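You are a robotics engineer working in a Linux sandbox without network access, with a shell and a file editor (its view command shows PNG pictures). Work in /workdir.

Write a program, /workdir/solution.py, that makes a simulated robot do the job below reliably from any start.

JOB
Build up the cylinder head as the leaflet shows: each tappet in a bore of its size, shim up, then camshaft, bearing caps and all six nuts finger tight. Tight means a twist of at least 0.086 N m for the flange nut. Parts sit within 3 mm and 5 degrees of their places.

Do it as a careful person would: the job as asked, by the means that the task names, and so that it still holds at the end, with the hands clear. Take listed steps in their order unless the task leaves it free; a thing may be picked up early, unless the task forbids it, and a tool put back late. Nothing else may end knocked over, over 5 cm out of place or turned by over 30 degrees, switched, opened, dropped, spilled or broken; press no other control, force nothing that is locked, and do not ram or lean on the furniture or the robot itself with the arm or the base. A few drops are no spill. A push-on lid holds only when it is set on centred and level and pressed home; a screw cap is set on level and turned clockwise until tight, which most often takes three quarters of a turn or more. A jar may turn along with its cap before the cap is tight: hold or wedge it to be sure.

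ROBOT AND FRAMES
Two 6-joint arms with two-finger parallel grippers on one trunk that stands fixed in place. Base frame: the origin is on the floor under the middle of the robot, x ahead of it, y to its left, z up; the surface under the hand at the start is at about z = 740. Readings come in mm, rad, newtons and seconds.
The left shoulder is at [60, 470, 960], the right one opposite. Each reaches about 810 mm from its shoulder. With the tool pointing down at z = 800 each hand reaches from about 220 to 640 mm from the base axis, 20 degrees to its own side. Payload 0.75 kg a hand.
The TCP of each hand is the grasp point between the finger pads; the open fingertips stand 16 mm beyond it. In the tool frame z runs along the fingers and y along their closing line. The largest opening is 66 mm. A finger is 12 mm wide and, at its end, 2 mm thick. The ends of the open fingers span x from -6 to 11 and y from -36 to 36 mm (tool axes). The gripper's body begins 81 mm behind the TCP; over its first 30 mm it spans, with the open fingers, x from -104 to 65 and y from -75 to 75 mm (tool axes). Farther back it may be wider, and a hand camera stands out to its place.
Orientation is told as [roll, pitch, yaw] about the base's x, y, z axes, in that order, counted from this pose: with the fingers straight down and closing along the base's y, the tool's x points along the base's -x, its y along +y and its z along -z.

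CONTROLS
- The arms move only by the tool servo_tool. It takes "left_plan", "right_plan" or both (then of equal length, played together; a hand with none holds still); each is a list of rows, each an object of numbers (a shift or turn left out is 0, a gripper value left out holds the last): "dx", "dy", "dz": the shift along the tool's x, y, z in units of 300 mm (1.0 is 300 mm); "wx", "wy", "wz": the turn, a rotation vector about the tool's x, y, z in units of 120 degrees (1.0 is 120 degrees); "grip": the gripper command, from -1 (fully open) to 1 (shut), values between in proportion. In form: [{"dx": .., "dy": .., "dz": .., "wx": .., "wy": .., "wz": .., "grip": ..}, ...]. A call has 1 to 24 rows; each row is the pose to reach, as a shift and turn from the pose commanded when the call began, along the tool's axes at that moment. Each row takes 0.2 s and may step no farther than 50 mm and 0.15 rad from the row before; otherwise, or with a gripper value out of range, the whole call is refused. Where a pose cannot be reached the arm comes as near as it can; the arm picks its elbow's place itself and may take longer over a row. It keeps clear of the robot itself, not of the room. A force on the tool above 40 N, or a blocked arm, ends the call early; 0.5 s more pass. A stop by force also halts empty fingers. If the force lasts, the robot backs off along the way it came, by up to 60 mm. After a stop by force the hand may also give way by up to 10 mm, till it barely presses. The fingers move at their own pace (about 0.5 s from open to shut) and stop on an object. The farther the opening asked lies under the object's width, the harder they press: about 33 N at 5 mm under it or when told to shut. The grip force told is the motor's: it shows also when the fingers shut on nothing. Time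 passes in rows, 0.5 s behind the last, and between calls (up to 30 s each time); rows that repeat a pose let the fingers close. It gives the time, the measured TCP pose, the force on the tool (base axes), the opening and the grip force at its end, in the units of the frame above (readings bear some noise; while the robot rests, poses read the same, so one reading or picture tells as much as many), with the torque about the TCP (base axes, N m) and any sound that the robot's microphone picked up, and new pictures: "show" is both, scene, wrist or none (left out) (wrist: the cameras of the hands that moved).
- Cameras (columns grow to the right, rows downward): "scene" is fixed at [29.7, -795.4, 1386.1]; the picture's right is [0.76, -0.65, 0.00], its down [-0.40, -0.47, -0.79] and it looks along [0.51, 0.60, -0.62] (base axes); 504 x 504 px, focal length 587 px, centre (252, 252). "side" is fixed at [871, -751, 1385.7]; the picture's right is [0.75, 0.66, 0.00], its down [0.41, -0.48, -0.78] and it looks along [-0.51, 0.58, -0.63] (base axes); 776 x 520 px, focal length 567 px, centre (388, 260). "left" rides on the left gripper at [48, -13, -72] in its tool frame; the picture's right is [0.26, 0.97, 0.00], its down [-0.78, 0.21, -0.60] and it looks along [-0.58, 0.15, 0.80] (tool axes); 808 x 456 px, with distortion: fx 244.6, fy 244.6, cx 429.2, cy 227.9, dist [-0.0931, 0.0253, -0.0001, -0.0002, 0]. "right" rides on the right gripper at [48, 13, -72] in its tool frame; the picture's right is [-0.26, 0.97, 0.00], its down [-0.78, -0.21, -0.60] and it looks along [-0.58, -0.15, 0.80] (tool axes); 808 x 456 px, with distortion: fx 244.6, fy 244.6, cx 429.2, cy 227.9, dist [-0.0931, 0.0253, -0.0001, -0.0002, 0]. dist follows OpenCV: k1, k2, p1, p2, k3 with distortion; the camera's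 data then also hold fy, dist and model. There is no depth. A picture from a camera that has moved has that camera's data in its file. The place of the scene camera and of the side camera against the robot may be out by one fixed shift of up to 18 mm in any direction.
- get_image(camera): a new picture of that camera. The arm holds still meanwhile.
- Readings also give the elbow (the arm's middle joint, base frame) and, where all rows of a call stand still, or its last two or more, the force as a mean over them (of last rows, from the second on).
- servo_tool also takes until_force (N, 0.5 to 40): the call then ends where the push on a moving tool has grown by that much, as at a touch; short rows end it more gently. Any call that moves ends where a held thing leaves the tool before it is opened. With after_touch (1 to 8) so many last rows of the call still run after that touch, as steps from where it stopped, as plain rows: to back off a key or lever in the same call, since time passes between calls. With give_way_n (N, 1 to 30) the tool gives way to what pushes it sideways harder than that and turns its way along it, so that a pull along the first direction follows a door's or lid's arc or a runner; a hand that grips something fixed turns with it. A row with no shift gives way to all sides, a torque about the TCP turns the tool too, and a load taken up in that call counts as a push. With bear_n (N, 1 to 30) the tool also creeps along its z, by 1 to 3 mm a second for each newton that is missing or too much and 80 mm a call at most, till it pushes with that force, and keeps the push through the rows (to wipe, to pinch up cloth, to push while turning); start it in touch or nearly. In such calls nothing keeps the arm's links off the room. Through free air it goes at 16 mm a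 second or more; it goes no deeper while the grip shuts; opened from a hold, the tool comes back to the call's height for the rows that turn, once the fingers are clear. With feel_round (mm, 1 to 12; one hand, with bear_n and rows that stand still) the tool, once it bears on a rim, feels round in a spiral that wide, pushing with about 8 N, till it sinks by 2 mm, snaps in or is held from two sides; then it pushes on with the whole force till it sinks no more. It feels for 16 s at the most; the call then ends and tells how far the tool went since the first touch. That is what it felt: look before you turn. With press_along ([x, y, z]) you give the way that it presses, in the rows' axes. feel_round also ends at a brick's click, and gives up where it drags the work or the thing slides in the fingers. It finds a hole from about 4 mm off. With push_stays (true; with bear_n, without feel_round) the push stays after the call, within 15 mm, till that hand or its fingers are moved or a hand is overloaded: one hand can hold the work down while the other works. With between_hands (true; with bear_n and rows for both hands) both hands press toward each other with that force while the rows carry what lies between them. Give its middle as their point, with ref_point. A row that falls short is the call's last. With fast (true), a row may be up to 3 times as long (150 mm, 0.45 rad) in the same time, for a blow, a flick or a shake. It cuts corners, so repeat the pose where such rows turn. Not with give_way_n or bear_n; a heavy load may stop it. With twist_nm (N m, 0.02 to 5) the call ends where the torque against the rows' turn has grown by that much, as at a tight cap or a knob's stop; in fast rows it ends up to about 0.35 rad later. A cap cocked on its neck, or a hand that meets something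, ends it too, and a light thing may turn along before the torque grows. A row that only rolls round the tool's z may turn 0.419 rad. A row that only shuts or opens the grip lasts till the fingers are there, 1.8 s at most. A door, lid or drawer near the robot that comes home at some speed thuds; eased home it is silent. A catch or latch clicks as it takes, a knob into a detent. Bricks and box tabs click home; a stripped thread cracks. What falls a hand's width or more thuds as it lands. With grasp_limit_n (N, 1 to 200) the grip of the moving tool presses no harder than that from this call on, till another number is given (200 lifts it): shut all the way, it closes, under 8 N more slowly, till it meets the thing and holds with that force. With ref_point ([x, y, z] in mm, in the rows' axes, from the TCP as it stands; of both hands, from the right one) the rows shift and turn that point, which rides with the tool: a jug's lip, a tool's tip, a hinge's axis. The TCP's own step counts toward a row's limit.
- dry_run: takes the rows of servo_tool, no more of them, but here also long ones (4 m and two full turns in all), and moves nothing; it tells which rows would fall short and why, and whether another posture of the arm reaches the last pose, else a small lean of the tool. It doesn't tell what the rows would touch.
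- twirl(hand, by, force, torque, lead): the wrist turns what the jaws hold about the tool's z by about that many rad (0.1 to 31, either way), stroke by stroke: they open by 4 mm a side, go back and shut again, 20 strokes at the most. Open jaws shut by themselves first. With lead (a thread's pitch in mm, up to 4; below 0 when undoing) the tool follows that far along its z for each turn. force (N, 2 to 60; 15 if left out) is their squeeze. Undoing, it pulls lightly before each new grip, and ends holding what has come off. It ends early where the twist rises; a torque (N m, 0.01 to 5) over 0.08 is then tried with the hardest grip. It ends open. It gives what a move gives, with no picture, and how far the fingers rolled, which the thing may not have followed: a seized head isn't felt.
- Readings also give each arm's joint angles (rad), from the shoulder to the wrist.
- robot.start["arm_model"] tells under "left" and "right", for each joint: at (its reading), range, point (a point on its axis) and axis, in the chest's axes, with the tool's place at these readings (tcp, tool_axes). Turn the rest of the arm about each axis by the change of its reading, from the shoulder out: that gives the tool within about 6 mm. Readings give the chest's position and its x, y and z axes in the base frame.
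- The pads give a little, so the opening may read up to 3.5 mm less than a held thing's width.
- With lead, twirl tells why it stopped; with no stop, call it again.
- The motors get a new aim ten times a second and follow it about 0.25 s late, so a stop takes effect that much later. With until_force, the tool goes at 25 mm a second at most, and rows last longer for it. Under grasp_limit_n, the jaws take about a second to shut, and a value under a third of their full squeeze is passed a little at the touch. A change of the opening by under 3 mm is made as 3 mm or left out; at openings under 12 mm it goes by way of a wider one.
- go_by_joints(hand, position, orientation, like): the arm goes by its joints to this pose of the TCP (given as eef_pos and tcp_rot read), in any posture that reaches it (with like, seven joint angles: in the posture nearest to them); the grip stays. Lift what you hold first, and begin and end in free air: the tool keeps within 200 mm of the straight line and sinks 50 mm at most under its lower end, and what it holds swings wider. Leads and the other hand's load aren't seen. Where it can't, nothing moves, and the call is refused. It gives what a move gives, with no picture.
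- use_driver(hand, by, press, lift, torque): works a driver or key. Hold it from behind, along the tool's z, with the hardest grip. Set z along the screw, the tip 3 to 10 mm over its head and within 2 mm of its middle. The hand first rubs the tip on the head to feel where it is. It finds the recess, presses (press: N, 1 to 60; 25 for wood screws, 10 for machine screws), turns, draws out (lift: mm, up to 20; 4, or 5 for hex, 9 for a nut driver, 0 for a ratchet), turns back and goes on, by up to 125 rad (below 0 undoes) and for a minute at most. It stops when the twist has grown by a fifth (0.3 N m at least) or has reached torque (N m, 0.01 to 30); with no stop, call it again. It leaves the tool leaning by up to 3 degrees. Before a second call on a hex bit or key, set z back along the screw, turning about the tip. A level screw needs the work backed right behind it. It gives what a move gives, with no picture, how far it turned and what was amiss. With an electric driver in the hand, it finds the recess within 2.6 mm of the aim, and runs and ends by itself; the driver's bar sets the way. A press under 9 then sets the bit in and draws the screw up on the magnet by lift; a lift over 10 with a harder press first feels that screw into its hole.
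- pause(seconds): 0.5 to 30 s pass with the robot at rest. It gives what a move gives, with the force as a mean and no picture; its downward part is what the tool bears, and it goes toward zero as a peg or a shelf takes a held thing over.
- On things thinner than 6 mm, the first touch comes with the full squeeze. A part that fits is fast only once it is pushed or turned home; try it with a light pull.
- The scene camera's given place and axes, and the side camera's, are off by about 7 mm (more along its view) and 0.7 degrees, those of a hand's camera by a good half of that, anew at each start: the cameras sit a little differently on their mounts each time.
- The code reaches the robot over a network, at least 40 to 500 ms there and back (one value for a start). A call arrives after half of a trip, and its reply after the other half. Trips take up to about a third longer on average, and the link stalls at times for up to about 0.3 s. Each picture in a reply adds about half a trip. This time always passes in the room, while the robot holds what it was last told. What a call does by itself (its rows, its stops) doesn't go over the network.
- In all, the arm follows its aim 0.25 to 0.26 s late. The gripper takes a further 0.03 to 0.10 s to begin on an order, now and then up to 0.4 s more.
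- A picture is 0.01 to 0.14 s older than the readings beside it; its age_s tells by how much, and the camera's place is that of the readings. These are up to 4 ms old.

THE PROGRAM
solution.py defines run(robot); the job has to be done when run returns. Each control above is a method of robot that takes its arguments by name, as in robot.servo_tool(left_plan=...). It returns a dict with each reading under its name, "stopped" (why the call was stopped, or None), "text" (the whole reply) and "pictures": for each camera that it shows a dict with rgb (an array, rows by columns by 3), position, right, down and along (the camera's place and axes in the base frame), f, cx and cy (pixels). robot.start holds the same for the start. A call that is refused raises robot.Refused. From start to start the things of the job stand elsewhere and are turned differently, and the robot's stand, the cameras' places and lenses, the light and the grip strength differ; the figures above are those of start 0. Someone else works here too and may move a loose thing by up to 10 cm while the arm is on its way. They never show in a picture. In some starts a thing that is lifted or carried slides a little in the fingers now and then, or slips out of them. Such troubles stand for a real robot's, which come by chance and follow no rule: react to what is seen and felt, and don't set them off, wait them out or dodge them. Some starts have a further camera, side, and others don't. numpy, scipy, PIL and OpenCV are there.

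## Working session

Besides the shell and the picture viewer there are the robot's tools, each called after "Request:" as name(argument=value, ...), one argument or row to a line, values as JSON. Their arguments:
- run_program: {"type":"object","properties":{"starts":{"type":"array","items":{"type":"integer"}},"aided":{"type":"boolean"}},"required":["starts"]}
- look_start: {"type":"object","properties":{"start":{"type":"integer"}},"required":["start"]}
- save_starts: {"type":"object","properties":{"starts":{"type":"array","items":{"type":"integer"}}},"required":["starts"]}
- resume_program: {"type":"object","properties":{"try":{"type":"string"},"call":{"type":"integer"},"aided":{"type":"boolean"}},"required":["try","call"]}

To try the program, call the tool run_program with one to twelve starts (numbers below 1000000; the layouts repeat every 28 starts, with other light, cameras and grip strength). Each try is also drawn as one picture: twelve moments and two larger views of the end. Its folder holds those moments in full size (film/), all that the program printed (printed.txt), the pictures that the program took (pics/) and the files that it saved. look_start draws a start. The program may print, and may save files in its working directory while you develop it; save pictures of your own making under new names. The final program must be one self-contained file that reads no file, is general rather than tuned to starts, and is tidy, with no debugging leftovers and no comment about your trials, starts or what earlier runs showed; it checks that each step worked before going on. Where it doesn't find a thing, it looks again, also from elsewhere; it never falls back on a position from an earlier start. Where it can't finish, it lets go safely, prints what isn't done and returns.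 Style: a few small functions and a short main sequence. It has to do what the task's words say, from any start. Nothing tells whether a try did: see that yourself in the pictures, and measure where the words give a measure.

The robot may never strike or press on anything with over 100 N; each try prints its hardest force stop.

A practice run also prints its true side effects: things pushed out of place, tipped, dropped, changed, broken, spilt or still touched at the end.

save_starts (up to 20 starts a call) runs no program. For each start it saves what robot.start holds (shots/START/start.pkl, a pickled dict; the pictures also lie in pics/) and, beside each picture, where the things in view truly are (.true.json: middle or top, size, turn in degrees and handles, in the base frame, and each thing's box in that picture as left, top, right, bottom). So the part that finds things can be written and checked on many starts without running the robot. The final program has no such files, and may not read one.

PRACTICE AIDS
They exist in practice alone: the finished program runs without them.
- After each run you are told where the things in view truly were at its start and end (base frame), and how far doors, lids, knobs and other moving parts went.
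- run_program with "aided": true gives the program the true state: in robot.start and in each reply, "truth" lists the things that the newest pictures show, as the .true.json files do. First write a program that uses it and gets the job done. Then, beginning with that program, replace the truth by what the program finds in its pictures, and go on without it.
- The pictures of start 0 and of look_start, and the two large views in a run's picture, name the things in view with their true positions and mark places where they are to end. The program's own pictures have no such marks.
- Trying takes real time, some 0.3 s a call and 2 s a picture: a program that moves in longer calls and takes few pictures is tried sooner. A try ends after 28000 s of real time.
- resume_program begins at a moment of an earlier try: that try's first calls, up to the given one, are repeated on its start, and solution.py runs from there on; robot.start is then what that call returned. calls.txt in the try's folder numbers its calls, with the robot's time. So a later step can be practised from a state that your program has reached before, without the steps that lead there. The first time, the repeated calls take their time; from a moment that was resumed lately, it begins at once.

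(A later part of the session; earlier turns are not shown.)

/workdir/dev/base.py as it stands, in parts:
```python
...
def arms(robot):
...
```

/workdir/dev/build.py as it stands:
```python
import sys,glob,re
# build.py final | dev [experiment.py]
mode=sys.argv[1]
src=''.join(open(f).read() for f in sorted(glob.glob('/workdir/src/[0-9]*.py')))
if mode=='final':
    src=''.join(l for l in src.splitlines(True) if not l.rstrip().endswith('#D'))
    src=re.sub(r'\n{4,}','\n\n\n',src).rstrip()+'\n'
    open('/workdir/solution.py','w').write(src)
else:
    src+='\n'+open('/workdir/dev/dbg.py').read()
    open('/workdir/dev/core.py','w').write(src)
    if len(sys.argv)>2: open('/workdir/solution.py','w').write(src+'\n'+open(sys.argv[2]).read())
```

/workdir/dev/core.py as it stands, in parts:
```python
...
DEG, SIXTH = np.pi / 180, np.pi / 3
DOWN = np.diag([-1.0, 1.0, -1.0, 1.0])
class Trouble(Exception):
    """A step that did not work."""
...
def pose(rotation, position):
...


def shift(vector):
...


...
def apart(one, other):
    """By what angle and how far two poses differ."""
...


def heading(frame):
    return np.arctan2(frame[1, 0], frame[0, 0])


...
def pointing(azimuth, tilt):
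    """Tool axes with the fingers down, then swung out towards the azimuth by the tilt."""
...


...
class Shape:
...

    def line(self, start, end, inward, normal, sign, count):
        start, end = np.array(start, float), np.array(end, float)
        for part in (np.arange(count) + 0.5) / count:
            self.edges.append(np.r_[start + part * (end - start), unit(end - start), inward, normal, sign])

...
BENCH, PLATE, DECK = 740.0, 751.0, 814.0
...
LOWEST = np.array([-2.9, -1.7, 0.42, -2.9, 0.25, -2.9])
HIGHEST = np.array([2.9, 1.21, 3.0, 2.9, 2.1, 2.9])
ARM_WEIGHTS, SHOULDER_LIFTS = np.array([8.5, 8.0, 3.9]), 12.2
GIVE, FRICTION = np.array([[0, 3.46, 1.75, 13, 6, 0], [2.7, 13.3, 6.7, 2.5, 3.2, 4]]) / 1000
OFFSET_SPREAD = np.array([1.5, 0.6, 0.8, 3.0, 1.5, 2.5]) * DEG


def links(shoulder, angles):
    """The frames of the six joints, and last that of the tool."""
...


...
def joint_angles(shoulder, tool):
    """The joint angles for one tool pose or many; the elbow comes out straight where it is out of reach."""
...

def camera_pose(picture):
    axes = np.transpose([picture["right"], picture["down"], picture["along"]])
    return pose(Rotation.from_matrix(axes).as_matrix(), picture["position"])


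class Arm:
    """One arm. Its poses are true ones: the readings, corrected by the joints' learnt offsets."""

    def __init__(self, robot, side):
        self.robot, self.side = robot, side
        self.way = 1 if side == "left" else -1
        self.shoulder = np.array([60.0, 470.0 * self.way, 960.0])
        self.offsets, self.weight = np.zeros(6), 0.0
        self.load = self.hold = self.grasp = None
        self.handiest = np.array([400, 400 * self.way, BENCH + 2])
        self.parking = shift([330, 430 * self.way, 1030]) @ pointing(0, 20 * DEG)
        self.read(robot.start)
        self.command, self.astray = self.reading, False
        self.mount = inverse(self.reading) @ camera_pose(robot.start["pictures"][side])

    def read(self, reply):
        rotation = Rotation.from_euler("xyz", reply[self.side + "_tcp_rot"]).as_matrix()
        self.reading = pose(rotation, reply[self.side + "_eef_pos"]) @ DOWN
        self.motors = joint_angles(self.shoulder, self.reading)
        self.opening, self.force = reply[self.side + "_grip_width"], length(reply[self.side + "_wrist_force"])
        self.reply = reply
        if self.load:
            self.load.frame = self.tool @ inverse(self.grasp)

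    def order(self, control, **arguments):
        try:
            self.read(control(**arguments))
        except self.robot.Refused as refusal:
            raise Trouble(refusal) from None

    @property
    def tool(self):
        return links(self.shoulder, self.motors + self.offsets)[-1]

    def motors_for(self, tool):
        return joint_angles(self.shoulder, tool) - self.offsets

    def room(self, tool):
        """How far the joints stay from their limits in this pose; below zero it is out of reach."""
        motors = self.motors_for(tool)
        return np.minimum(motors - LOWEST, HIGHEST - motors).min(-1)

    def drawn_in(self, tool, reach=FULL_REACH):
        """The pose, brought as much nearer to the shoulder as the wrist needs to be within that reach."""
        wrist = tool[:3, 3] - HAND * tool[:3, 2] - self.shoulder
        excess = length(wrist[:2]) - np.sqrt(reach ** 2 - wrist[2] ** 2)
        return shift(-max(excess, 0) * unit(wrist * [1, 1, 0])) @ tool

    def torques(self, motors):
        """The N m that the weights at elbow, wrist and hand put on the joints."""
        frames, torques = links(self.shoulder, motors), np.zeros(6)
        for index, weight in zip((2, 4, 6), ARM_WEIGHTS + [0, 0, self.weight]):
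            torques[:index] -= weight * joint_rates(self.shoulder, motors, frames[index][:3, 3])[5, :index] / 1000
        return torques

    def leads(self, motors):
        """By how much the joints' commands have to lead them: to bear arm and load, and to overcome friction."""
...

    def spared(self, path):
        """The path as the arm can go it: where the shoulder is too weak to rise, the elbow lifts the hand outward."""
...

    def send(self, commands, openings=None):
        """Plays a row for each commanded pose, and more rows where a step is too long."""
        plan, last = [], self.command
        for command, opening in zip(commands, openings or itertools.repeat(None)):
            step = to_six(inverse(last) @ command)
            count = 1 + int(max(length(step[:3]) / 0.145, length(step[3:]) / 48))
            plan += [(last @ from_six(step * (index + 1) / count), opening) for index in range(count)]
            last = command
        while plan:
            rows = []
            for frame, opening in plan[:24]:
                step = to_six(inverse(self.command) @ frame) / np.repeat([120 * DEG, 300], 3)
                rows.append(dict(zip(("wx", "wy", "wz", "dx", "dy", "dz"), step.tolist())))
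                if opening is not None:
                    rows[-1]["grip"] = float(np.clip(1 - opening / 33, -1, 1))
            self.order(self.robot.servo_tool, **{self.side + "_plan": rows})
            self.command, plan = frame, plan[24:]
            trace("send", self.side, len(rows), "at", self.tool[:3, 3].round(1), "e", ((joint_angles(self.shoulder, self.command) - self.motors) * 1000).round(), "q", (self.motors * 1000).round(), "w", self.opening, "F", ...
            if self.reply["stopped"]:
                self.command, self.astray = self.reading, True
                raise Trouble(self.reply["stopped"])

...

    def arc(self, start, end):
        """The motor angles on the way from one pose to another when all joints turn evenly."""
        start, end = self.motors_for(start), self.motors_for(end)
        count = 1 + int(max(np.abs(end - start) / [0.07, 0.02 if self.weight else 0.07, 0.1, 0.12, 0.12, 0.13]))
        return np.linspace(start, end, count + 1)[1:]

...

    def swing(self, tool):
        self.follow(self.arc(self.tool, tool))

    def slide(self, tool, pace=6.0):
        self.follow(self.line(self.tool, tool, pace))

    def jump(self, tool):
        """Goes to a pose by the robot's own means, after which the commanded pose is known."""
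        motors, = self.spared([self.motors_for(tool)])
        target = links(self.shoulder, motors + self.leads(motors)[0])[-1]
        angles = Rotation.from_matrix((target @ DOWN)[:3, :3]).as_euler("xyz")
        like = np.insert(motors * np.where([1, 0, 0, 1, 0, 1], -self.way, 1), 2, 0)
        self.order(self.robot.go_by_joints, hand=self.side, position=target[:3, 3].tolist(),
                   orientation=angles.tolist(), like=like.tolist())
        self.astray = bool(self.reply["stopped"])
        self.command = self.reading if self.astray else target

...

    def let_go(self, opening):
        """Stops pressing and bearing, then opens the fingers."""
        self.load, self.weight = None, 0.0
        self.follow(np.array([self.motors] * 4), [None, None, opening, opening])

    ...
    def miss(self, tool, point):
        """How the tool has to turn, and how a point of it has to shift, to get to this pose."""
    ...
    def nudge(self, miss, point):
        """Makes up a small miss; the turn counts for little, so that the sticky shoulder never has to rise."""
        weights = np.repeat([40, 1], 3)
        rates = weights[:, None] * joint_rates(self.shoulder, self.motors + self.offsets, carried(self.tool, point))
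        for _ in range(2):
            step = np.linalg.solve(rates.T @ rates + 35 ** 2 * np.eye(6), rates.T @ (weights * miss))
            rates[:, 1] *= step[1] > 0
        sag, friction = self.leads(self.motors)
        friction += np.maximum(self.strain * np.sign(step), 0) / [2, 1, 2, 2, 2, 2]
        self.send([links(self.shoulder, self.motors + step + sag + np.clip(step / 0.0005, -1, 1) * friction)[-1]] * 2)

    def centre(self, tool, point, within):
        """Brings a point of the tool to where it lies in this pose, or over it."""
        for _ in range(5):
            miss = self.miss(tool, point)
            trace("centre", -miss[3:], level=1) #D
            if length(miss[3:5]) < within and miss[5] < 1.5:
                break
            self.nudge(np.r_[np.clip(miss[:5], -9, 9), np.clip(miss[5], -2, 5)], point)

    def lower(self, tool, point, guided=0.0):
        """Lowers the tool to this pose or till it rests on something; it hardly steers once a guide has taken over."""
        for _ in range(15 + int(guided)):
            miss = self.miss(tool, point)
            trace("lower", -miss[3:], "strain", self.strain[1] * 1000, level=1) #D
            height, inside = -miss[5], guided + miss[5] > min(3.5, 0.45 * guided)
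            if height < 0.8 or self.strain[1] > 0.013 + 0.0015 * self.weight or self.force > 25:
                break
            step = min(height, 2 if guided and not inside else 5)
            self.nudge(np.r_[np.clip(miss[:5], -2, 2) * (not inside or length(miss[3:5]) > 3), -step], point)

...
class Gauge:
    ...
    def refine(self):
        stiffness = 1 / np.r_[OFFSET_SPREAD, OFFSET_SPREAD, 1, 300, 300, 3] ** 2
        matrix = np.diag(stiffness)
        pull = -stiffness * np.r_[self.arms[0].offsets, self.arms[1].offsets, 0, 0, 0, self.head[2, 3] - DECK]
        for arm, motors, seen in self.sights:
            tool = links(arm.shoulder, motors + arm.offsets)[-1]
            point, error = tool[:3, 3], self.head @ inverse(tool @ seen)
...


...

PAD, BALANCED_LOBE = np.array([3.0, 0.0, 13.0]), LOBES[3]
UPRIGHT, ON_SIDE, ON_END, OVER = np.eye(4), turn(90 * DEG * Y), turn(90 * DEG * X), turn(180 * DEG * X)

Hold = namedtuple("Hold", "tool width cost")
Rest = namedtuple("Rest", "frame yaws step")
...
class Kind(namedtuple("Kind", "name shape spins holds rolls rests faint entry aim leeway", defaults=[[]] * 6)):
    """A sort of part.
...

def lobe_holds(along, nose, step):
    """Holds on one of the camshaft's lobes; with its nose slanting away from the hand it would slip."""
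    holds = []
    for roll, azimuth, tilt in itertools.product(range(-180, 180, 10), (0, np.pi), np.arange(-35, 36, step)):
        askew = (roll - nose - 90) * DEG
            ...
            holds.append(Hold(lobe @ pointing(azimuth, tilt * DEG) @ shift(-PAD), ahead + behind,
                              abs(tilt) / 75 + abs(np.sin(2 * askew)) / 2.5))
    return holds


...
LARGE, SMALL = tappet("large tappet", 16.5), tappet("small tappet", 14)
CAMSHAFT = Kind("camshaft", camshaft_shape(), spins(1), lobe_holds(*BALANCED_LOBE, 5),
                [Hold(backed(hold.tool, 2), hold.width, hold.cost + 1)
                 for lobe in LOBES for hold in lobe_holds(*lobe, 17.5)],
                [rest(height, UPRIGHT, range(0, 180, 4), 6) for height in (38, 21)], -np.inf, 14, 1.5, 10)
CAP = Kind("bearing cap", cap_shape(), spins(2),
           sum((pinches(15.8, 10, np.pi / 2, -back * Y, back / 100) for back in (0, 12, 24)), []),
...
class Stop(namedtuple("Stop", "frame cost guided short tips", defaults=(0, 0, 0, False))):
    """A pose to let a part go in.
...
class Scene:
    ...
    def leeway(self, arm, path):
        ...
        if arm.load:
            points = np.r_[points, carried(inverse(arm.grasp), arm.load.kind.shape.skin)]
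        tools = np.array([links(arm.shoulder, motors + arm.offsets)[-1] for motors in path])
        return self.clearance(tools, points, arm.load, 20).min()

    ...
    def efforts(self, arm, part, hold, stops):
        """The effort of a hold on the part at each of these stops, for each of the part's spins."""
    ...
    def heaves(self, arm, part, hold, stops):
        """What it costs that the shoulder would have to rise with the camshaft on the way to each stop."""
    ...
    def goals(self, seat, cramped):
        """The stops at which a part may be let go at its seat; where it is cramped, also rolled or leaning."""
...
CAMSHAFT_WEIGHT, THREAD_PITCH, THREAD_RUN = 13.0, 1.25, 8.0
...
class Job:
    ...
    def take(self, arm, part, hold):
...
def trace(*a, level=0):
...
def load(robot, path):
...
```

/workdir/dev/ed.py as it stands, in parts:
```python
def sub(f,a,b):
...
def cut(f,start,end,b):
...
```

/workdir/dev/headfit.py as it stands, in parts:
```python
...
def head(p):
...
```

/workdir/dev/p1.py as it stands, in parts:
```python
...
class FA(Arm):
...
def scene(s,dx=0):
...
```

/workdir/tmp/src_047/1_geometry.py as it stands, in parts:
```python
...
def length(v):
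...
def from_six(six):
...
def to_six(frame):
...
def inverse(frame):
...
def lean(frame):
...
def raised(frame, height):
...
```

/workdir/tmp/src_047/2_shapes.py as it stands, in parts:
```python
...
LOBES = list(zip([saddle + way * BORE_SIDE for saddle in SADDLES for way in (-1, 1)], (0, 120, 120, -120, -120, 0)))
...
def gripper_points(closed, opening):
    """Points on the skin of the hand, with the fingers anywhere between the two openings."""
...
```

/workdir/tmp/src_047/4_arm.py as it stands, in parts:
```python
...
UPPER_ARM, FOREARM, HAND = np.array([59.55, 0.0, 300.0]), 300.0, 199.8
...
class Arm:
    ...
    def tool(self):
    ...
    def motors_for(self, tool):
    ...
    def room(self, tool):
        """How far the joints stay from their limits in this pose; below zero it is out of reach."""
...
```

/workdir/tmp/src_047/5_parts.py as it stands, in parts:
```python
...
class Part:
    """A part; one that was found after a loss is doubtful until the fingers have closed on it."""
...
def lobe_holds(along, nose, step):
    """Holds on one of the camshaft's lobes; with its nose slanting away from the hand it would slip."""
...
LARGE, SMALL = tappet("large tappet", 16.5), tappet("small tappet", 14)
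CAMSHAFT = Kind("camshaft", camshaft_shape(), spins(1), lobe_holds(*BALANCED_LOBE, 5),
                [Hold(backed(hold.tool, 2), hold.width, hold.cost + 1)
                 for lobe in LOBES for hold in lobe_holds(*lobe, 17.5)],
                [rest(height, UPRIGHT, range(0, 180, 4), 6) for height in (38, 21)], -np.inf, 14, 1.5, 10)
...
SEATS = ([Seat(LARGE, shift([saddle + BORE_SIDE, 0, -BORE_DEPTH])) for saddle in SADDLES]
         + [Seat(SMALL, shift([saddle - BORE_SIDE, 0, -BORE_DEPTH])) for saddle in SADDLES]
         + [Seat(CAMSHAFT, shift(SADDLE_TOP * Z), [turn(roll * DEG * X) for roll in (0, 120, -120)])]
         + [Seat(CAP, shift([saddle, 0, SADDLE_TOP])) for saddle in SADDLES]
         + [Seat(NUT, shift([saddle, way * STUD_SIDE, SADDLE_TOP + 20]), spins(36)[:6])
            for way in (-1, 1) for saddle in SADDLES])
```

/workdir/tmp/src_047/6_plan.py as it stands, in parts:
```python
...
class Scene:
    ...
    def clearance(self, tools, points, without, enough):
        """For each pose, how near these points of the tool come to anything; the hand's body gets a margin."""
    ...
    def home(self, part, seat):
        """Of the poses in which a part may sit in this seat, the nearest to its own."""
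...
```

```bash
cd /workdir && cat > dev/q1.py <<'E'
from p1 import *
def way(F0,F1,top):
    keys=[F0,raised(F0,top-F0[2,3]),raised(F1,top-F1[2,3]),F1]
    out=[]
    for a,b in zip(keys,keys[1:]):
        st=to_six(inverse(a)@b); out+=[a@from_six(st*t) for t in np.linspace(0,1,7)[:-1]]
    return np.array(out+[F1])
def sh_torque(arm,tools,w):
    m=arm.motors_for(tools);crank=np.arctan2(59.55,300)
    el=length(UPPER_ARM)*np.sin(m[:,1]+crank);wr=el+300*np.sin(m[:,1]+m[:,2])
    d=(tools[:,:2,3]-arm.shoulder[:2]);tc=d[:,0]*np.cos(m[:,0])+d[:,1]*np.sin(m[:,0])
    return (8.5*el+8*wr+(3.9+w)*tc)/1000,m
H={'left':lobe_holds(*LOBES[5],5),'right':lobe_holds(*LOBES[1],5)}
for s in range(28):
    S=scene(s);part=next(p for p in S.parts if p.kind is CAMSHAFT);seat=SEATS[6]
    S.parts=[p for p in S.parts if p.kind not in(LARGE,SMALL)]+[Part(x.kind,S.head@x.frame) for x in SEATS[:6]]
    F1=raised(S.home(part,seat),1.5);W=way(part.frame,F1,895);o=''
    for arm in S.arms:
        hs=H[arm.side];T=np.array([h.tool for h in hs])
        ok=(arm.room(part.frame@T)>0)&(arm.room(F1@T)>0)&(lean(F1@T)>2)
        res=[]
        for h in [h for h,k in zip(hs,ok) if k]:
            tools=W@h.tool;tq,m=sh_torque(arm,tools,6.5)
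            gap=S.clearance(np.array([tools[0],raised(tools[-1],2.5)]),gripper_points(h.width,h.width+5),part,2.8).min()
            if gap<.5: continue
            rise=np.maximum(-np.diff(m[:,1]),0);bad=(rise*(tq[1:]>12.2)).sum()
            res.append((bad*10+max(0,.1-arm.room(tools).min())*5+h.cost*.1+(2.8-gap)*.05,bad,arm.room(tools).min(),gap,tq[0],tq[6],np.degrees(np.arcsin(h.tool[0,2])),np.degrees(np.arcsin(tools[0][0,2]))))
        o+=' | %s n%d '%(arm.side[0],len(res))+('bad %.3f room %.2f gap %.1f tq %.1f %.1f tilt %d roll %d'%min(res)[1:] if res else '')
    print(s,S.head[:2,3].round(),part.frame[:2,3].round(),o,flush=True)
E
dev/py q1.py
```

```text
0 [ 500. -160.] [ 333. -142.]  | l n32 bad 0.000 room 0.15 gap 2.8 tq 11.6 11.2 tilt -35 roll -1 | r n54 bad 0.000 room 0.26 gap 2.8 tq 9.2 8.8 tilt 0 roll -19
1 [ 400. -110.] [ 542. -168.]  | l n0  | r n22 bad 0.000 room 0.39 gap 2.8 tq 11.9 11.6 tilt 0 roll 3
2 [450. -60.] [292. -65.]  | l n72 bad 0.000 room 0.26 gap 2.8 tq 10.9 10.6 tilt 0 roll 0 | r n22 bad 0.000 room 0.18 gap 2.8 tq 9.8 9.4 tilt 0 roll -19
3 [ 500. -111.] [ 360. -163.]  | l n53 bad 0.000 room 0.33 gap 2.8 tq 12.3 11.9 tilt -35 roll -1 | r n36 bad 0.000 room 0.33 gap 2.8 tq 9.1 8.6 tilt 0 roll -9
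4 [451. -10.] [ 435. -242.]  | l n0  | r n8 bad 0.000 room 0.25 gap 2.8 tq 8.7 8.1 tilt 14 roll 13
5 [ 500. -110.] [ 320. -121.]  | l n26 bad 0.000 room 0.21 gap 2.8 tq 11.1 10.7 tilt -25 roll 2 | r n40 bad 0.000 room 0.33 gap 2.8 tq 9.2 8.7 tilt 0 roll -9
6 [550. -60.] [371. -55.]  | l n53 bad 0.000 room 0.21 gap 2.8 tq 11.1 10.7 tilt -5 roll 18 | r n16 bad 0.000 room 0.40 gap 2.8 tq 10.0 9.6 tilt 0 roll 19
7 [500.  41.] [365.  42.]  | l n100 bad 0.000 room 0.44 gap 2.8 tq 9.8 9.4 tilt 0 roll 0 | r n14 bad 0.000 room 0.30 gap 2.8 tq 11.6 11.3 tilt 5 roll 19
8 [550. -60.] [ 371. -111.]  | l n52 bad 0.000 room 0.21 gap 2.8 tq 12.0 11.7 tilt -5 roll 20 | r n17 bad 0.000 room 0.29 gap 2.8 tq 9.1 8.5 tilt 0 roll 19
9 [ 450. -110.] [273. -82.]  | l n48 bad 0.000 room 0.21 gap 2.8 tq 10.5 10.1 tilt -10 roll 0 | r n38 bad 0.000 room 0.37 gap 2.8 tq 9.2 8.8 tilt 0 roll -19
10 [500.  40.] [327.  32.]  | l n93 bad 0.000 room 0.44 gap 2.8 tq 9.3 8.8 tilt 0 roll 0 | r n10 bad 0.001 room 0.16 gap 2.8 tq 11.2 10.8 tilt 0 roll 19
11 [ 600. -110.] [ 458. -137.]  | l n12 bad 0.190 room 0.13 gap 2.8 tq 12.8 12.5 tilt -20 roll 27 | r n18 bad 0.000 room 0.29 gap 2.8 tq 10.0 9.6 tilt 0 roll 19
12 [600. -10.] [411. -14.]  | l n46 bad 0.000 room 0.28 gap 2.8 tq 10.7 10.3 tilt 0 roll 29 | r n6 bad 0.001 room 0.14 gap 2.4 tq 10.8 10.4 tilt 14 roll 20
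13 [550. -60.] [ 376. -114.]  | l n54 bad 0.000 room 0.28 gap 2.8 tq 12.2 11.9 tilt -5 roll 18 | r n16 bad 0.000 room 0.37 gap 2.8 tq 9.1 8.5 tilt 0 roll 19
14 [ 600. -110.] [430. -87.]  | l n7 bad 0.000 room 0.18 gap 1.1 tq 11.6 11.2 tilt -14 roll 38 | r n19 bad 0.000 room 0.19 gap 2.8 tq 10.3 9.9 tilt 0 roll 20
15 [500.  39.] [351.  22.]  | l n95 bad 0.000 room 0.44 gap 2.8 tq 10.0 9.6 tilt 0 roll 0 | r n11 bad 0.000 room 0.18 gap 2.8 tq 11.2 10.9 tilt 0 roll 19
16 [ 550. -110.] [ 393. -135.]  | l n31 bad 0.000 room 0.24 gap 2.8 tq 12.1 11.8 tilt -20 roll 20 | r n25 bad 0.000 room 0.20 gap 2.8 tq 9.0 8.4 tilt 0 roll 19
17 [500. -10.] [334. -18.]  | l n92 bad 0.000 room 0.29 gap 2.8 tq 10.7 10.3 tilt 0 roll 0 | r n17 bad 0.000 room 0.41 gap 2.8 tq 10.3 9.9 tilt 0 roll 19
18 [550. -12.] [351. -52.]  | l n67 bad 0.000 room 0.23 gap 2.8 tq 10.7 10.3 tilt -5 roll 10 | r n13 bad 0.000 room 0.21 gap 2.8 tq 9.8 9.4 tilt 0 roll 19
19 [451. -63.] [285. -75.]  | l n56 bad 0.000 room 0.23 gap 2.8 tq 10.8 10.5 tilt 0 roll 0 | r n24 bad 0.000 room 0.21 gap 2.8 tq 9.7 9.3 tilt 0 roll -19
20 [ 500. -111.] [343. -92.]  | l n53 bad 0.000 room 0.21 gap 2.8 tq 10.7 10.3 tilt -25 roll 3 | r n38 bad 0.000 room 0.33 gap 2.8 tq 10.1 9.7 tilt 0 roll -9
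21 [600.  40.] [464. -13.]  | l n65 bad 0.000 room 0.28 gap 2.8 tq 11.6 11.3 tilt 0 roll 19 | r n0 
22 [ 450. -110.] [ 285. -122.]  | l n34 bad 0.001 room 0.20 gap 2.8 tq 11.3 11.0 tilt -10 roll 0 | r n34 bad 0.000 room 0.37 gap 2.8 tq 8.9 8.4 tilt 0 roll -19
23 [600. -61.] [ 433. -106.]  | l n28 bad 0.000 room 0.18 gap 2.8 tq 12.2 11.8 tilt -20 roll 18 | r n14 bad 0.000 room 0.23 gap 2.8 tq 9.9 9.4 tilt 5 roll 20
24 [ 450. -160.] [ 279. -174.]  | l n36 bad 0.000 room 0.20 gap 2.8 tq 12.2 11.9 tilt -10 roll 16 | r n55 bad 0.000 room 0.23 gap 2.8 tq 7.7 7.1 tilt 0 roll -29
25 [600. -11.] [427. -16.]  | l n44 bad 0.000 room 0.28 gap 2.8 tq 11.0 10.6 tilt 0 roll 29 | r n6 bad 0.000 room 0.15 gap 2.4 tq 11.0 10.6 tilt 14 roll 19
26 [450. -61.] [299. -94.]  | l n67 bad 0.000 room 0.26 gap 2.8 tq 11.6 11.4 tilt 0 roll 0 | r n28 bad 0.000 room 0.19 gap 2.8 tq 9.3 8.9 tilt 0 roll -19
27 [599.  -9.] [446.   1.]  | l n45 bad 0.000 room 0.16 gap 2.8 tq 10.8 10.4 tilt -5 roll 20 | r n8 bad 0.000 room 0.15 gap 2.4 tq 11.7 11.4 tilt 14 roll 18
```

```bash
cd /workdir && cat > tmp/e.py <<'E'
from ed import *
# ---- arms
sub(4,'''def camera_pose(picture):
    axes = np.transpose([picture["right"], picture["down"], picture["along"]])
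    return pose(Rotation.from_matrix(axes).as_matrix(), picture["position"])
''','''def camera_pose(picture):
    axes = np.transpose([picture["right"], picture["down"], picture["along"]])
    return pose(Rotation.from_matrix(axes).as_matrix(), picture["position"])


def play(*moves):
    """Plays a move of one arm, or of both side by side: a row for each commanded pose and its opening."""
    for first in range(0, len(moves[0].steps), 24):
        plans = {arm: steps[first:first + 24] for arm, steps in moves}
        reply = moves[0].arm.order("servo_tool", **{arm.side + "_plan": arm.rows(plans[arm]) for arm in plans})
        for arm, steps in plans.items():
            arm.read(reply, steps[-1][0])
            trace("send", arm.side, len(steps), "at", arm.tool[:3, 3].round(1), "e", ((joint_angles(arm.shoulder, arm.command) - arm.motors) * 1000).round(), "q", (arm.motors * 1000).round(), "w", arm.opening, "F", reply[arm.side + "_wrist_force"], reply["stopped"] or "", level=2) #D
        if reply["stopped"]:
            raise Trouble(reply["stopped"])


def steer(*motions):
    """Plays the moves that one arm or both come up with, until neither has another."""
    for moves in itertools.zip_longest(*motions):
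        play(*filter(None, moves))


def slide(tools, pace=6.0):
    """Moves one hand or both straight to these poses, so many mm a row; where one has to swerve, both do."""
    count = 1 + int(np.max([apart(arm.tool, tool) * [200, 1] for arm, tool in tools.items()]) / pace)
    lines = np.array([between(arm.tool, tool, count) for arm, tool in tools.items()])
    for arm, line in zip(tools, lines):
        path = arm.spared(arm.motors_for(np.array([arm.drawn_in(tool) for tool in line])))
        lines[..., 3] += [arm.tool_at(motors)[:, 3] for motors in path] - line[..., 3]
    play(*(arm.move(arm.motors_for(line)) for arm, line in zip(tools, lines)))
''')
sub(4,'''OFFSET_SPREAD = np.array([1.5, 0.6, 0.8, 3.0, 1.5, 2.5]) * DEG
''','''OFFSET_SPREAD = np.array([1.5, 0.6, 0.8, 3.0, 1.5, 2.5]) * DEG

Move = namedtuple("Move", "arm steps")
''')
cut(4,'''    """One arm. Its poses''','''    def motors_for''','''    """One arm. Its poses are true ones: the readings, corrected by the joints' learnt offsets.

    Its drift is the small motion from where the head is known to be to where its camera last had it.
    """

    def __init__(self, robot, side):
        self.robot, self.side = robot, side
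        self.way = 1 if side == "left" else -1
        self.shoulder = np.array([60.0, 470.0 * self.way, 960.0])
        self.offsets, self.weight, self.drift = np.zeros(6), 0.0, np.eye(4)
        self.load = self.hold = self.grasp = None
        self.handiest = np.array([400, 400 * self.way, BENCH + 2])
        self.parking = shift([330, 430 * self.way, 1030]) @ pointing(0, 20 * DEG)
        self.read(robot.start, None)
        self.mount = inverse(self.reading) @ camera_pose(robot.start["pictures"][side])

    def read(self, reply, command):
        """Notes the readings after this command; a stop leaves the arm astray, commanded to about where it is."""
        rotation = Rotation.from_euler("xyz", reply[self.side + "_tcp_rot"]).as_matrix()
        self.reading = pose(rotation, reply[self.side + "_eef_pos"]) @ DOWN
        self.motors, self.astray = joint_angles(self.shoulder, self.reading), bool(reply.get("stopped"))
        self.command = self.reading if self.astray or command is None else command
        self.opening, self.force = reply[self.side + "_grip_width"], length(reply[self.side + "_wrist_force"])
        self.reply = reply #D
        if self.load:
            self.load.frame = self.tool @ inverse(self.grasp)

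    def order(self, control, **arguments):
        try:
            return getattr(self.robot, control)(**arguments)
        except self.robot.Refused as refusal:
            raise Trouble(refusal) from None

    @property
    def tool(self):
        return self.tool_at(self.motors)

    def tool_at(self, motors):
        return links(self.shoulder, motors + self.offsets)[-1]

    def aim(self, frame, height):
        """The pose in which the hand holds its load that far over this pose."""
        return raised(self.drift @ frame @ self.grasp, height)

''')
cut(4,'''    def send(self''','''    def arc(self''','''    def paced(self, commands, openings=None):
        """The move through these commanded poses, with more steps where one is too long for a row."""
        steps = []
        for last, command, opening in zip([self.command, *commands], commands, openings or itertools.repeat(None)):
            count = 1 + int(max(apart(last, command) / [0.145, 48]))
            steps += [(frame, opening) for frame in between(last, command, count)]
        return Move(self, steps)

    def rows(self, steps):
        rows = []
        for frame, opening in steps:
            step = to_six(inverse(self.command) @ frame) / np.repeat([120 * DEG, 300], 3)
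            rows.append(dict(zip(("wx", "wy", "wz", "dx", "dy", "dz"), step.tolist())))
            if opening is not None:
                rows[-1]["grip"] = float(np.clip(1 - opening / 33, -1, 1))
        return rows

    def move(self, path, openings=None):
        """The move through these motor angles; each command leads its joint by what gravity and friction take."""
        if np.any(path < LOWEST - 0.4) or np.any(path > HIGHEST + 0.4):
            raise Trouble("the way is out of reach")
        path = np.clip(self.spared(path), LOWEST - 0.08, HIGHEST + [0.08, 0, 0.08, 0.08, 0.08, 0.08])
        commands, way = [], 0
        for motors, step in zip(path, np.diff([self.motors, *path], axis=0)):
            way = np.clip(step / 0.001, -1, 1) if step.any() else way
            sag, friction = self.leads(motors)
            commands.append(links(self.shoulder, motors + sag + way * friction)[-1])
        return self.paced(commands, openings)

    def follow(self, path, openings=None):
        play(self.move(path, openings))

''')
cut(4,'''    def line(self''','''    def swing''','')
sub(4,"        self.follow(self.line(self.tool, tool, pace))","        slide({self: tool}, pace)")
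cut(4,'''        self.order(self.robot.go_by_joints''','''    def let_go''','''        self.read(self.order("go_by_joints", hand=self.side, position=target[:3, 3].tolist(),
                             orientation=angles.tolist(), like=like.tolist()), target)

    def grip(self, opening, rows=1):
        play(self.paced([self.command] * rows, [opening] * rows))

''')
sub(4,'''        """Makes up a small miss; the turn counts for little, so that the sticky shoulder never has to rise."""''','''        """The move that makes up a small miss; the turn counts for little, so the sticky shoulder need not rise."""''')
sub(4,'''        self.send([links(self.shoulder, self.motors + step + sag + np.clip(step / 0.0005, -1, 1) * friction)[-1]] * 2)''','''        motors = self.motors + step + sag + np.clip(step / 0.0005, -1, 1) * friction
        return self.paced([links(self.shoulder, motors)[-1]] * 2)''')
sub(4,'''    def centre(self, tool, point, within):
        """Brings a point''','''    def centring(self, tool, point, within):
        """The moves that bring a point''')
sub(4,"            self.nudge(np.r_[np.clip(miss[:5], -9, 9)","            yield self.nudge(np.r_[np.clip(miss[:5], -9, 9)")
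sub(4,'''    def lower(self, tool, point, guided=0.0):
        """Lowers the tool to this pose or till it rests on something; it hardly steers once a guide has taken over."""''','''    def lowering(self, tool, point, guided=0.0):
        """The moves that lower the tool to this pose or till it rests; they hardly steer once a guide takes over."""''')
sub(4,"            self.nudge(np.r_[np.clip(miss[:5], -2, 2)","            yield self.nudge(np.r_[np.clip(miss[:5], -2, 2)")
sub(4,"            tool = links(arm.shoulder, motors + arm.offsets)[-1]","            tool = arm.tool_at(motors)")
sub(1,'''def heading(frame):''','''def between(start, end, count):
    """So many poses on the straight way from one pose to another, which is the last of them."""
    step = to_six(inverse(start) @ end)
    return [start @ from_six(step * part) for part in np.linspace(0, 1, count + 1)[1:]]


def heading(frame):''')
# ---- parts
sub(5,'''PAD, BALANCED_LOBE = np.array([3.0, 0.0, 13.0]), LOBES[3]''','''PAD, BALANCED_LOBE, CAMSHAFT_WEIGHT = np.array([3.0, 0.0, 13.0]), LOBES[3], 13.0''')
sub(5,'''Hold = namedtuple("Hold", "tool width cost")''','''Hold = namedtuple("Hold", "tool width cost weight", defaults=[0.0])''')
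sub(5,'''def lobe_holds(along, nose, step):
    """Holds on one of the camshaft's lobes; with its nose slanting away from the hand it would slip."""''','''def lobe_holds(along, nose, tilts, share=0.0):
    """Holds on a lobe that bear this share of the camshaft; with its nose slanting away from the hand it would slip."""''')
sub(5,"(0, np.pi), np.arange(-35, 36, step)):","(0, np.pi), tilts):")
sub(5,"abs(tilt) / 75 + abs(np.sin(2 * askew)) / 2.5))","abs(tilt) / 75 + abs(np.sin(2 * askew)) / 2.5, share * CAMSHAFT_WEIGHT))")
sub(5,"lobe_holds(*BALANCED_LOBE, 5),","lobe_holds(*BALANCED_LOBE, range(-35, 36, 5), 1),")
sub(5,"lobe_holds(*lobe, 17.5)],","lobe_holds(*lobe, np.linspace(-35, 35, 5))],")
sub(5,'''CAP = Kind("bearing cap"''','''END_HOLDS = [[hold for hold in lobe_holds(*lobe, range(-45, 46, 5), share) if hold.tool[0, 2] * lobe[0] < -30]
             for lobe, share in ((LOBES[-1], 0.6), (LOBES[0], 0.4))]
CAP = Kind("bearing cap"''')
# ---- plan
sub(6,"tools = np.array([links(arm.shoulder, motors + arm.offsets)[-1] for motors in path])\n        return self.clearance(tools, points, arm.load, 20).min()","return self.clearance(np.array([arm.tool_at(motors) for motors in path]), points, arm.load, 20).min()")
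E
cat dev/ed.py; dev/py ../tmp/e.py && python3 dev/build.py dev && cat > dev/q2.py <<'E'
from p1 import *
import core
LOG=[]
def fake(*moves):
    for arm,path in moves: arm.motors=path[-1]
    LOG.append([m[1] for m in moves])
core.play=fake
FA.move=lambda arm,path,o=None:(arm,np.clip(arm.spared(path),LOWEST-.08,HIGHEST+[.08,0,.08,.08,.08,.08]))
print([len(h) for h in END_HOLDS])
for s in range(28):
    S=scene(s);part=next(p for p in S.parts if p.kind is CAMSHAFT);seat=SEATS[6];t0=time.time()
    S.parts=[p for p in S.parts if p.kind not in(LARGE,SMALL)]+[Part(x.kind,S.head@x.frame) for x in SEATS[:6]]
    stops=S.goals(seat,False);tables=[]
    for arm,holds in zip(S.arms,END_HOLDS):
        rows=[]
        for h in holds:
            e=S.efforts(arm,part,h,[Stop(part.frame),*stops])[:,0];arm.weight=h.weight
            weak=arm.torques(arm.motors_for(part.frame@h.tool))[1]>SHOULDER_LIFTS
            rows.append(e[0]+e[1:]+h.cost+weak*(.5+S.heaves(arm,part,h,stops)))
        tables.append(np.array(rows))
    costs=sum(t.min(0) for t in tables)+[x.cost for x in stops];i=costs.argmin()
    if costs[i]==np.inf: print(s,'none',[t.min() for t in tables]);continue
    holds=[hs[t[:,i].argmin()] for hs,t in zip(END_HOLDS,tables)];o=''
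    for arm,h in zip(S.arms,holds):
        arm.motors=arm.motors_for(part.frame@h.tool);o+=' | tq %.1f tilt %d roll %d'%(arm.torques(arm.motors)[1],np.degrees(np.arcsin(h.tool[0,2])),np.degrees(np.arctan2(-h.tool[1,2],-h.tool[2,2])))
    LOG.clear();T={a:raised(stops[i].frame@h.tool,37) for a,h in zip(S.arms,holds)}
    P=lambda:(S.arms[0].tool@inverse(holds[0].tool))[:3,3]
    for ends,ref in (({a:a.tool for a in T},part.frame),(T,stops[i].frame)):
        core.slide({a:raised(e,916-e[2,3]) for a,e in ends.items()});o+=' %s'%(P()-ref[:3,3])[:2].round()
    core.slide(T);o+=' %s'%(P()-ref[:3,3])[:2].round()
    paths=[np.concatenate([l[k] for l in LOG]) for k in (0,1)]
    d=[length((S.arms[0].tool_at(a)-S.arms[1].tool_at(b))[:3,3]) for a,b in zip(*paths)]
    gap=S.clearance(np.array([S.arms[0].tool_at(m)@inverse(holds[0].tool) for m in paths[0][6:]]),CAMSHAFT.shape.skin,part,20).min()
    print(s,'c%.1f'%costs[i],o,'d %.1f'%np.ptp(d),'gap %.0f'%gap,'elb',[p[:,2].min().round(2) for p in paths],'%.1fs'%(time.time()-t0),flush=True)
E
dev/py q2.py | sed 's/np.float64//g; s/  */ /g'
```

```text
def sub(f,a,b):
    import glob
    f=glob.glob('/workdir/src/%s_*.py'%f)[0] if isinstance(f,int) else f
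    s=open(f).read(); assert s.count(a)==1,(f,s.count(a),a); open(f,'w').write(s.replace(a,b))
def cut(f,start,end,b):
    import glob
    f=glob.glob('/workdir/src/%s_*.py'%f)[0] if isinstance(f,int) else f
    s=open(f).read(); assert s.count(start)==1,(f,s.count(start),start); i=s.index(start); j=s.index(end,i+1) if end else len(s); open(f,'w').write(s[:i]+b+s[j:])
[448, 448]
0 c1.7 | tq 11.9 tilt -45 roll 10 | tq 6.7 tilt 14 roll 0 [0. 0.] [-0. 0.] [-0. -0.] d 0.2 gap 1 elb [(1.01), (1.48)] 2.8s
1 none [(inf), (0.9387244880984854)]
2 c0.6 | tq 10.8 tilt -14 roll 0 | tq 7.2 tilt 14 roll 0 [ 0. -0.] [-0. -0.] [-0. 0.] d 0.1 gap 1 elb [(1.08), (1.5)] 3.1s
3 c1.5 | tq 13.1 tilt -20 roll 19 | tq 7.0 tilt 14 roll 0 [ 23. -42.] [ 7. -7.] [ 4. -4.] d 0.0 gap 0 elb [(0.92), (1.37)] 2.7s
4 none [(inf), (0.21626388086644055)]
5 c1.0 | tq 11.7 tilt -20 roll 19 | tq 7.2 tilt 14 roll 0 [0. 0.] [-0. -0.] [ 0. -0.] d 0.3 gap 1 elb [(1.0), (1.39)] 2.7s
6 c1.2 | tq 11.5 tilt -14 roll 19 | tq 8.3 tilt 14 roll 0 [-0. 0.] [0. 0.] [0. 0.] d 0.7 gap 1 elb [(0.88), (0.93)] 2.4s
7 c0.7 | tq 9.8 tilt -14 roll 0 | tq 9.9 tilt 20 roll 0 [-0. 0.] [-0. 0.] [0. 0.] d 0.0 gap 1 elb [(1.2), (0.96)] 2.6s
8 c1.1 | tq 12.1 tilt -20 roll 19 | tq 7.9 tilt 14 roll 0 [-0. -0.] [ 0. -0.] [-0. 0.] d 0.0 gap 1 elb [(0.98), (0.95)] 2.4s
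9 c0.8 | tq 10.7 tilt -20 roll 0 | tq 6.6 tilt 14 roll 0 [0. 0.] [-0. 0.] [-0. 0.] d 0.1 gap 1 elb [(0.91), (1.62)] 2.8s
10 c0.7 | tq 9.4 tilt -14 roll 0 | tq 9.2 tilt 20 roll 0 [0. 0.] [ 0. -0.] [0. 0.] d 0.0 gap 1 elb [(1.19), (0.97)] 2.7s
11 c3.2 | tq 13.4 tilt -45 roll 20 | tq 8.8 tilt 14 roll 10 [ 50. -47.] [ 0. -0.] [ 0. -0.] d 0.1 gap 1 elb [(0.7), (1.01)] 2.2s
12 c2.2 | tq 10.8 tilt -39 roll 19 | tq 9.2 tilt 20 roll 10 [-0. -0.] [-0. 0.] [ 0. -0.] d 0.3 gap 1 elb [(1.1), (0.67)] 2.5s
13 c1.5 | tq 12.2 tilt -45 roll 20 | tq 7.5 tilt 14 roll 0 [ 0. -0.] [ 0. -0.] [ 0. -0.] d 1.0 gap 1 elb [(1.28), (0.95)] 2.5s
14 c2.5 | tq 12.0 tilt -45 roll 20 | tq 8.9 tilt 14 roll 10 [ 0. -0.] [0. 0.] [ 0. -0.] d 0.1 gap 1 elb [(0.71), (0.99)] 2.4s
15 c0.7 | tq 10.1 tilt -14 roll 0 | tq 9.3 tilt 14 roll 0 [-0. 0.] [-0. -0.] [ 0. -0.] d 0.1 gap 1 elb [(1.19), (0.87)] 2.9s
16 c2.1 | tq 12.9 tilt -20 roll 19 | tq 8.2 tilt 14 roll 0 [ 27. -44.] [ 0. -0.] [0. 0.] d 0.1 gap 1 elb [(0.63), (1.11)] 2.7s
17 c0.6 | tq 10.8 tilt -14 roll 0 | tq 8.3 tilt 14 roll 0 [ 0. -0.] [-0. -0.] [0. 0.] d 1.1 gap 1 elb [(1.02), (1.08)] 2.9s
18 c1.2 | tq 11.0 tilt -14 roll 10 | tq 8.1 tilt 25 roll 0 [-0. 0.] [0. 0.] [ 0. -0.] d 0.0 gap 1 elb [(0.91), (0.93)] 2.6s
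19 c0.6 | tq 10.9 tilt -14 roll 0 | tq 7.1 tilt 14 roll 0 [ 0. -0.] [ 0. -0.] [0. 0.] d 0.0 gap 1 elb [(1.02), (1.51)] 3.0s
20 c1.0 | tq 11.3 tilt -20 roll 19 | tq 8.0 tilt 14 roll 0 [-0. 0.] [ 0. -0.] [0. 0.] d 0.6 gap 1 elb [(1.0), (1.39)] 2.8s
21 c1.9 | tq 12.0 tilt -14 roll 19 | tq 9.7 tilt 39 roll 19 [-0. -0.] [ 0. -0.] [ 0. -0.] d 0.0 gap 1 elb [(1.02), (1.0)] 2.4s
22 c0.8 | tq 11.5 tilt -20 roll 0 | tq 6.4 tilt 14 roll 0 [-0. -0.] [-0. 0.] [-0. -0.] d 0.1 gap 1 elb [(0.91), (1.62)] 3.0s
23 c2.6 | tq 12.9 tilt -20 roll 20 | tq 8.6 tilt 14 roll 10 [ 33. -40.] [0. 0.] [-0. 0.] d 0.0 gap 1 elb [(0.55), (0.83)] 2.4s
24 c1.7 | tq 12.6 tilt -29 roll 10 | tq 5.3 tilt 14 roll -10 [ 30. -52.] [0. 0.] [-0. 0.] d 1.6 gap 1 elb [(1.02), (1.56)] 3.1s
25 c2.0 | tq 11.4 tilt -14 roll 19 | tq 9.4 tilt 25 roll 10 [-0. 0.] [-0. 0.] [-0. -0.] d 0.0 gap 1 elb [(0.78), (0.77)] 2.6s
26 c0.6 | tq 11.7 tilt -14 roll 0 | tq 6.7 tilt 14 roll 0 [0. 0.] [-0. -0.] [-0. 0.] d 0.4 gap 1 elb [(1.04), (1.51)] 3.3s
27 c1.8 | tq 11.3 tilt -14 roll 19 | tq 10.1 tilt 14 roll 20 [ 0. -0.] [0. 0.] [ 0. -0.] d 0.1 gap 1 elb [(0.8), (0.92)] 2.7s
```

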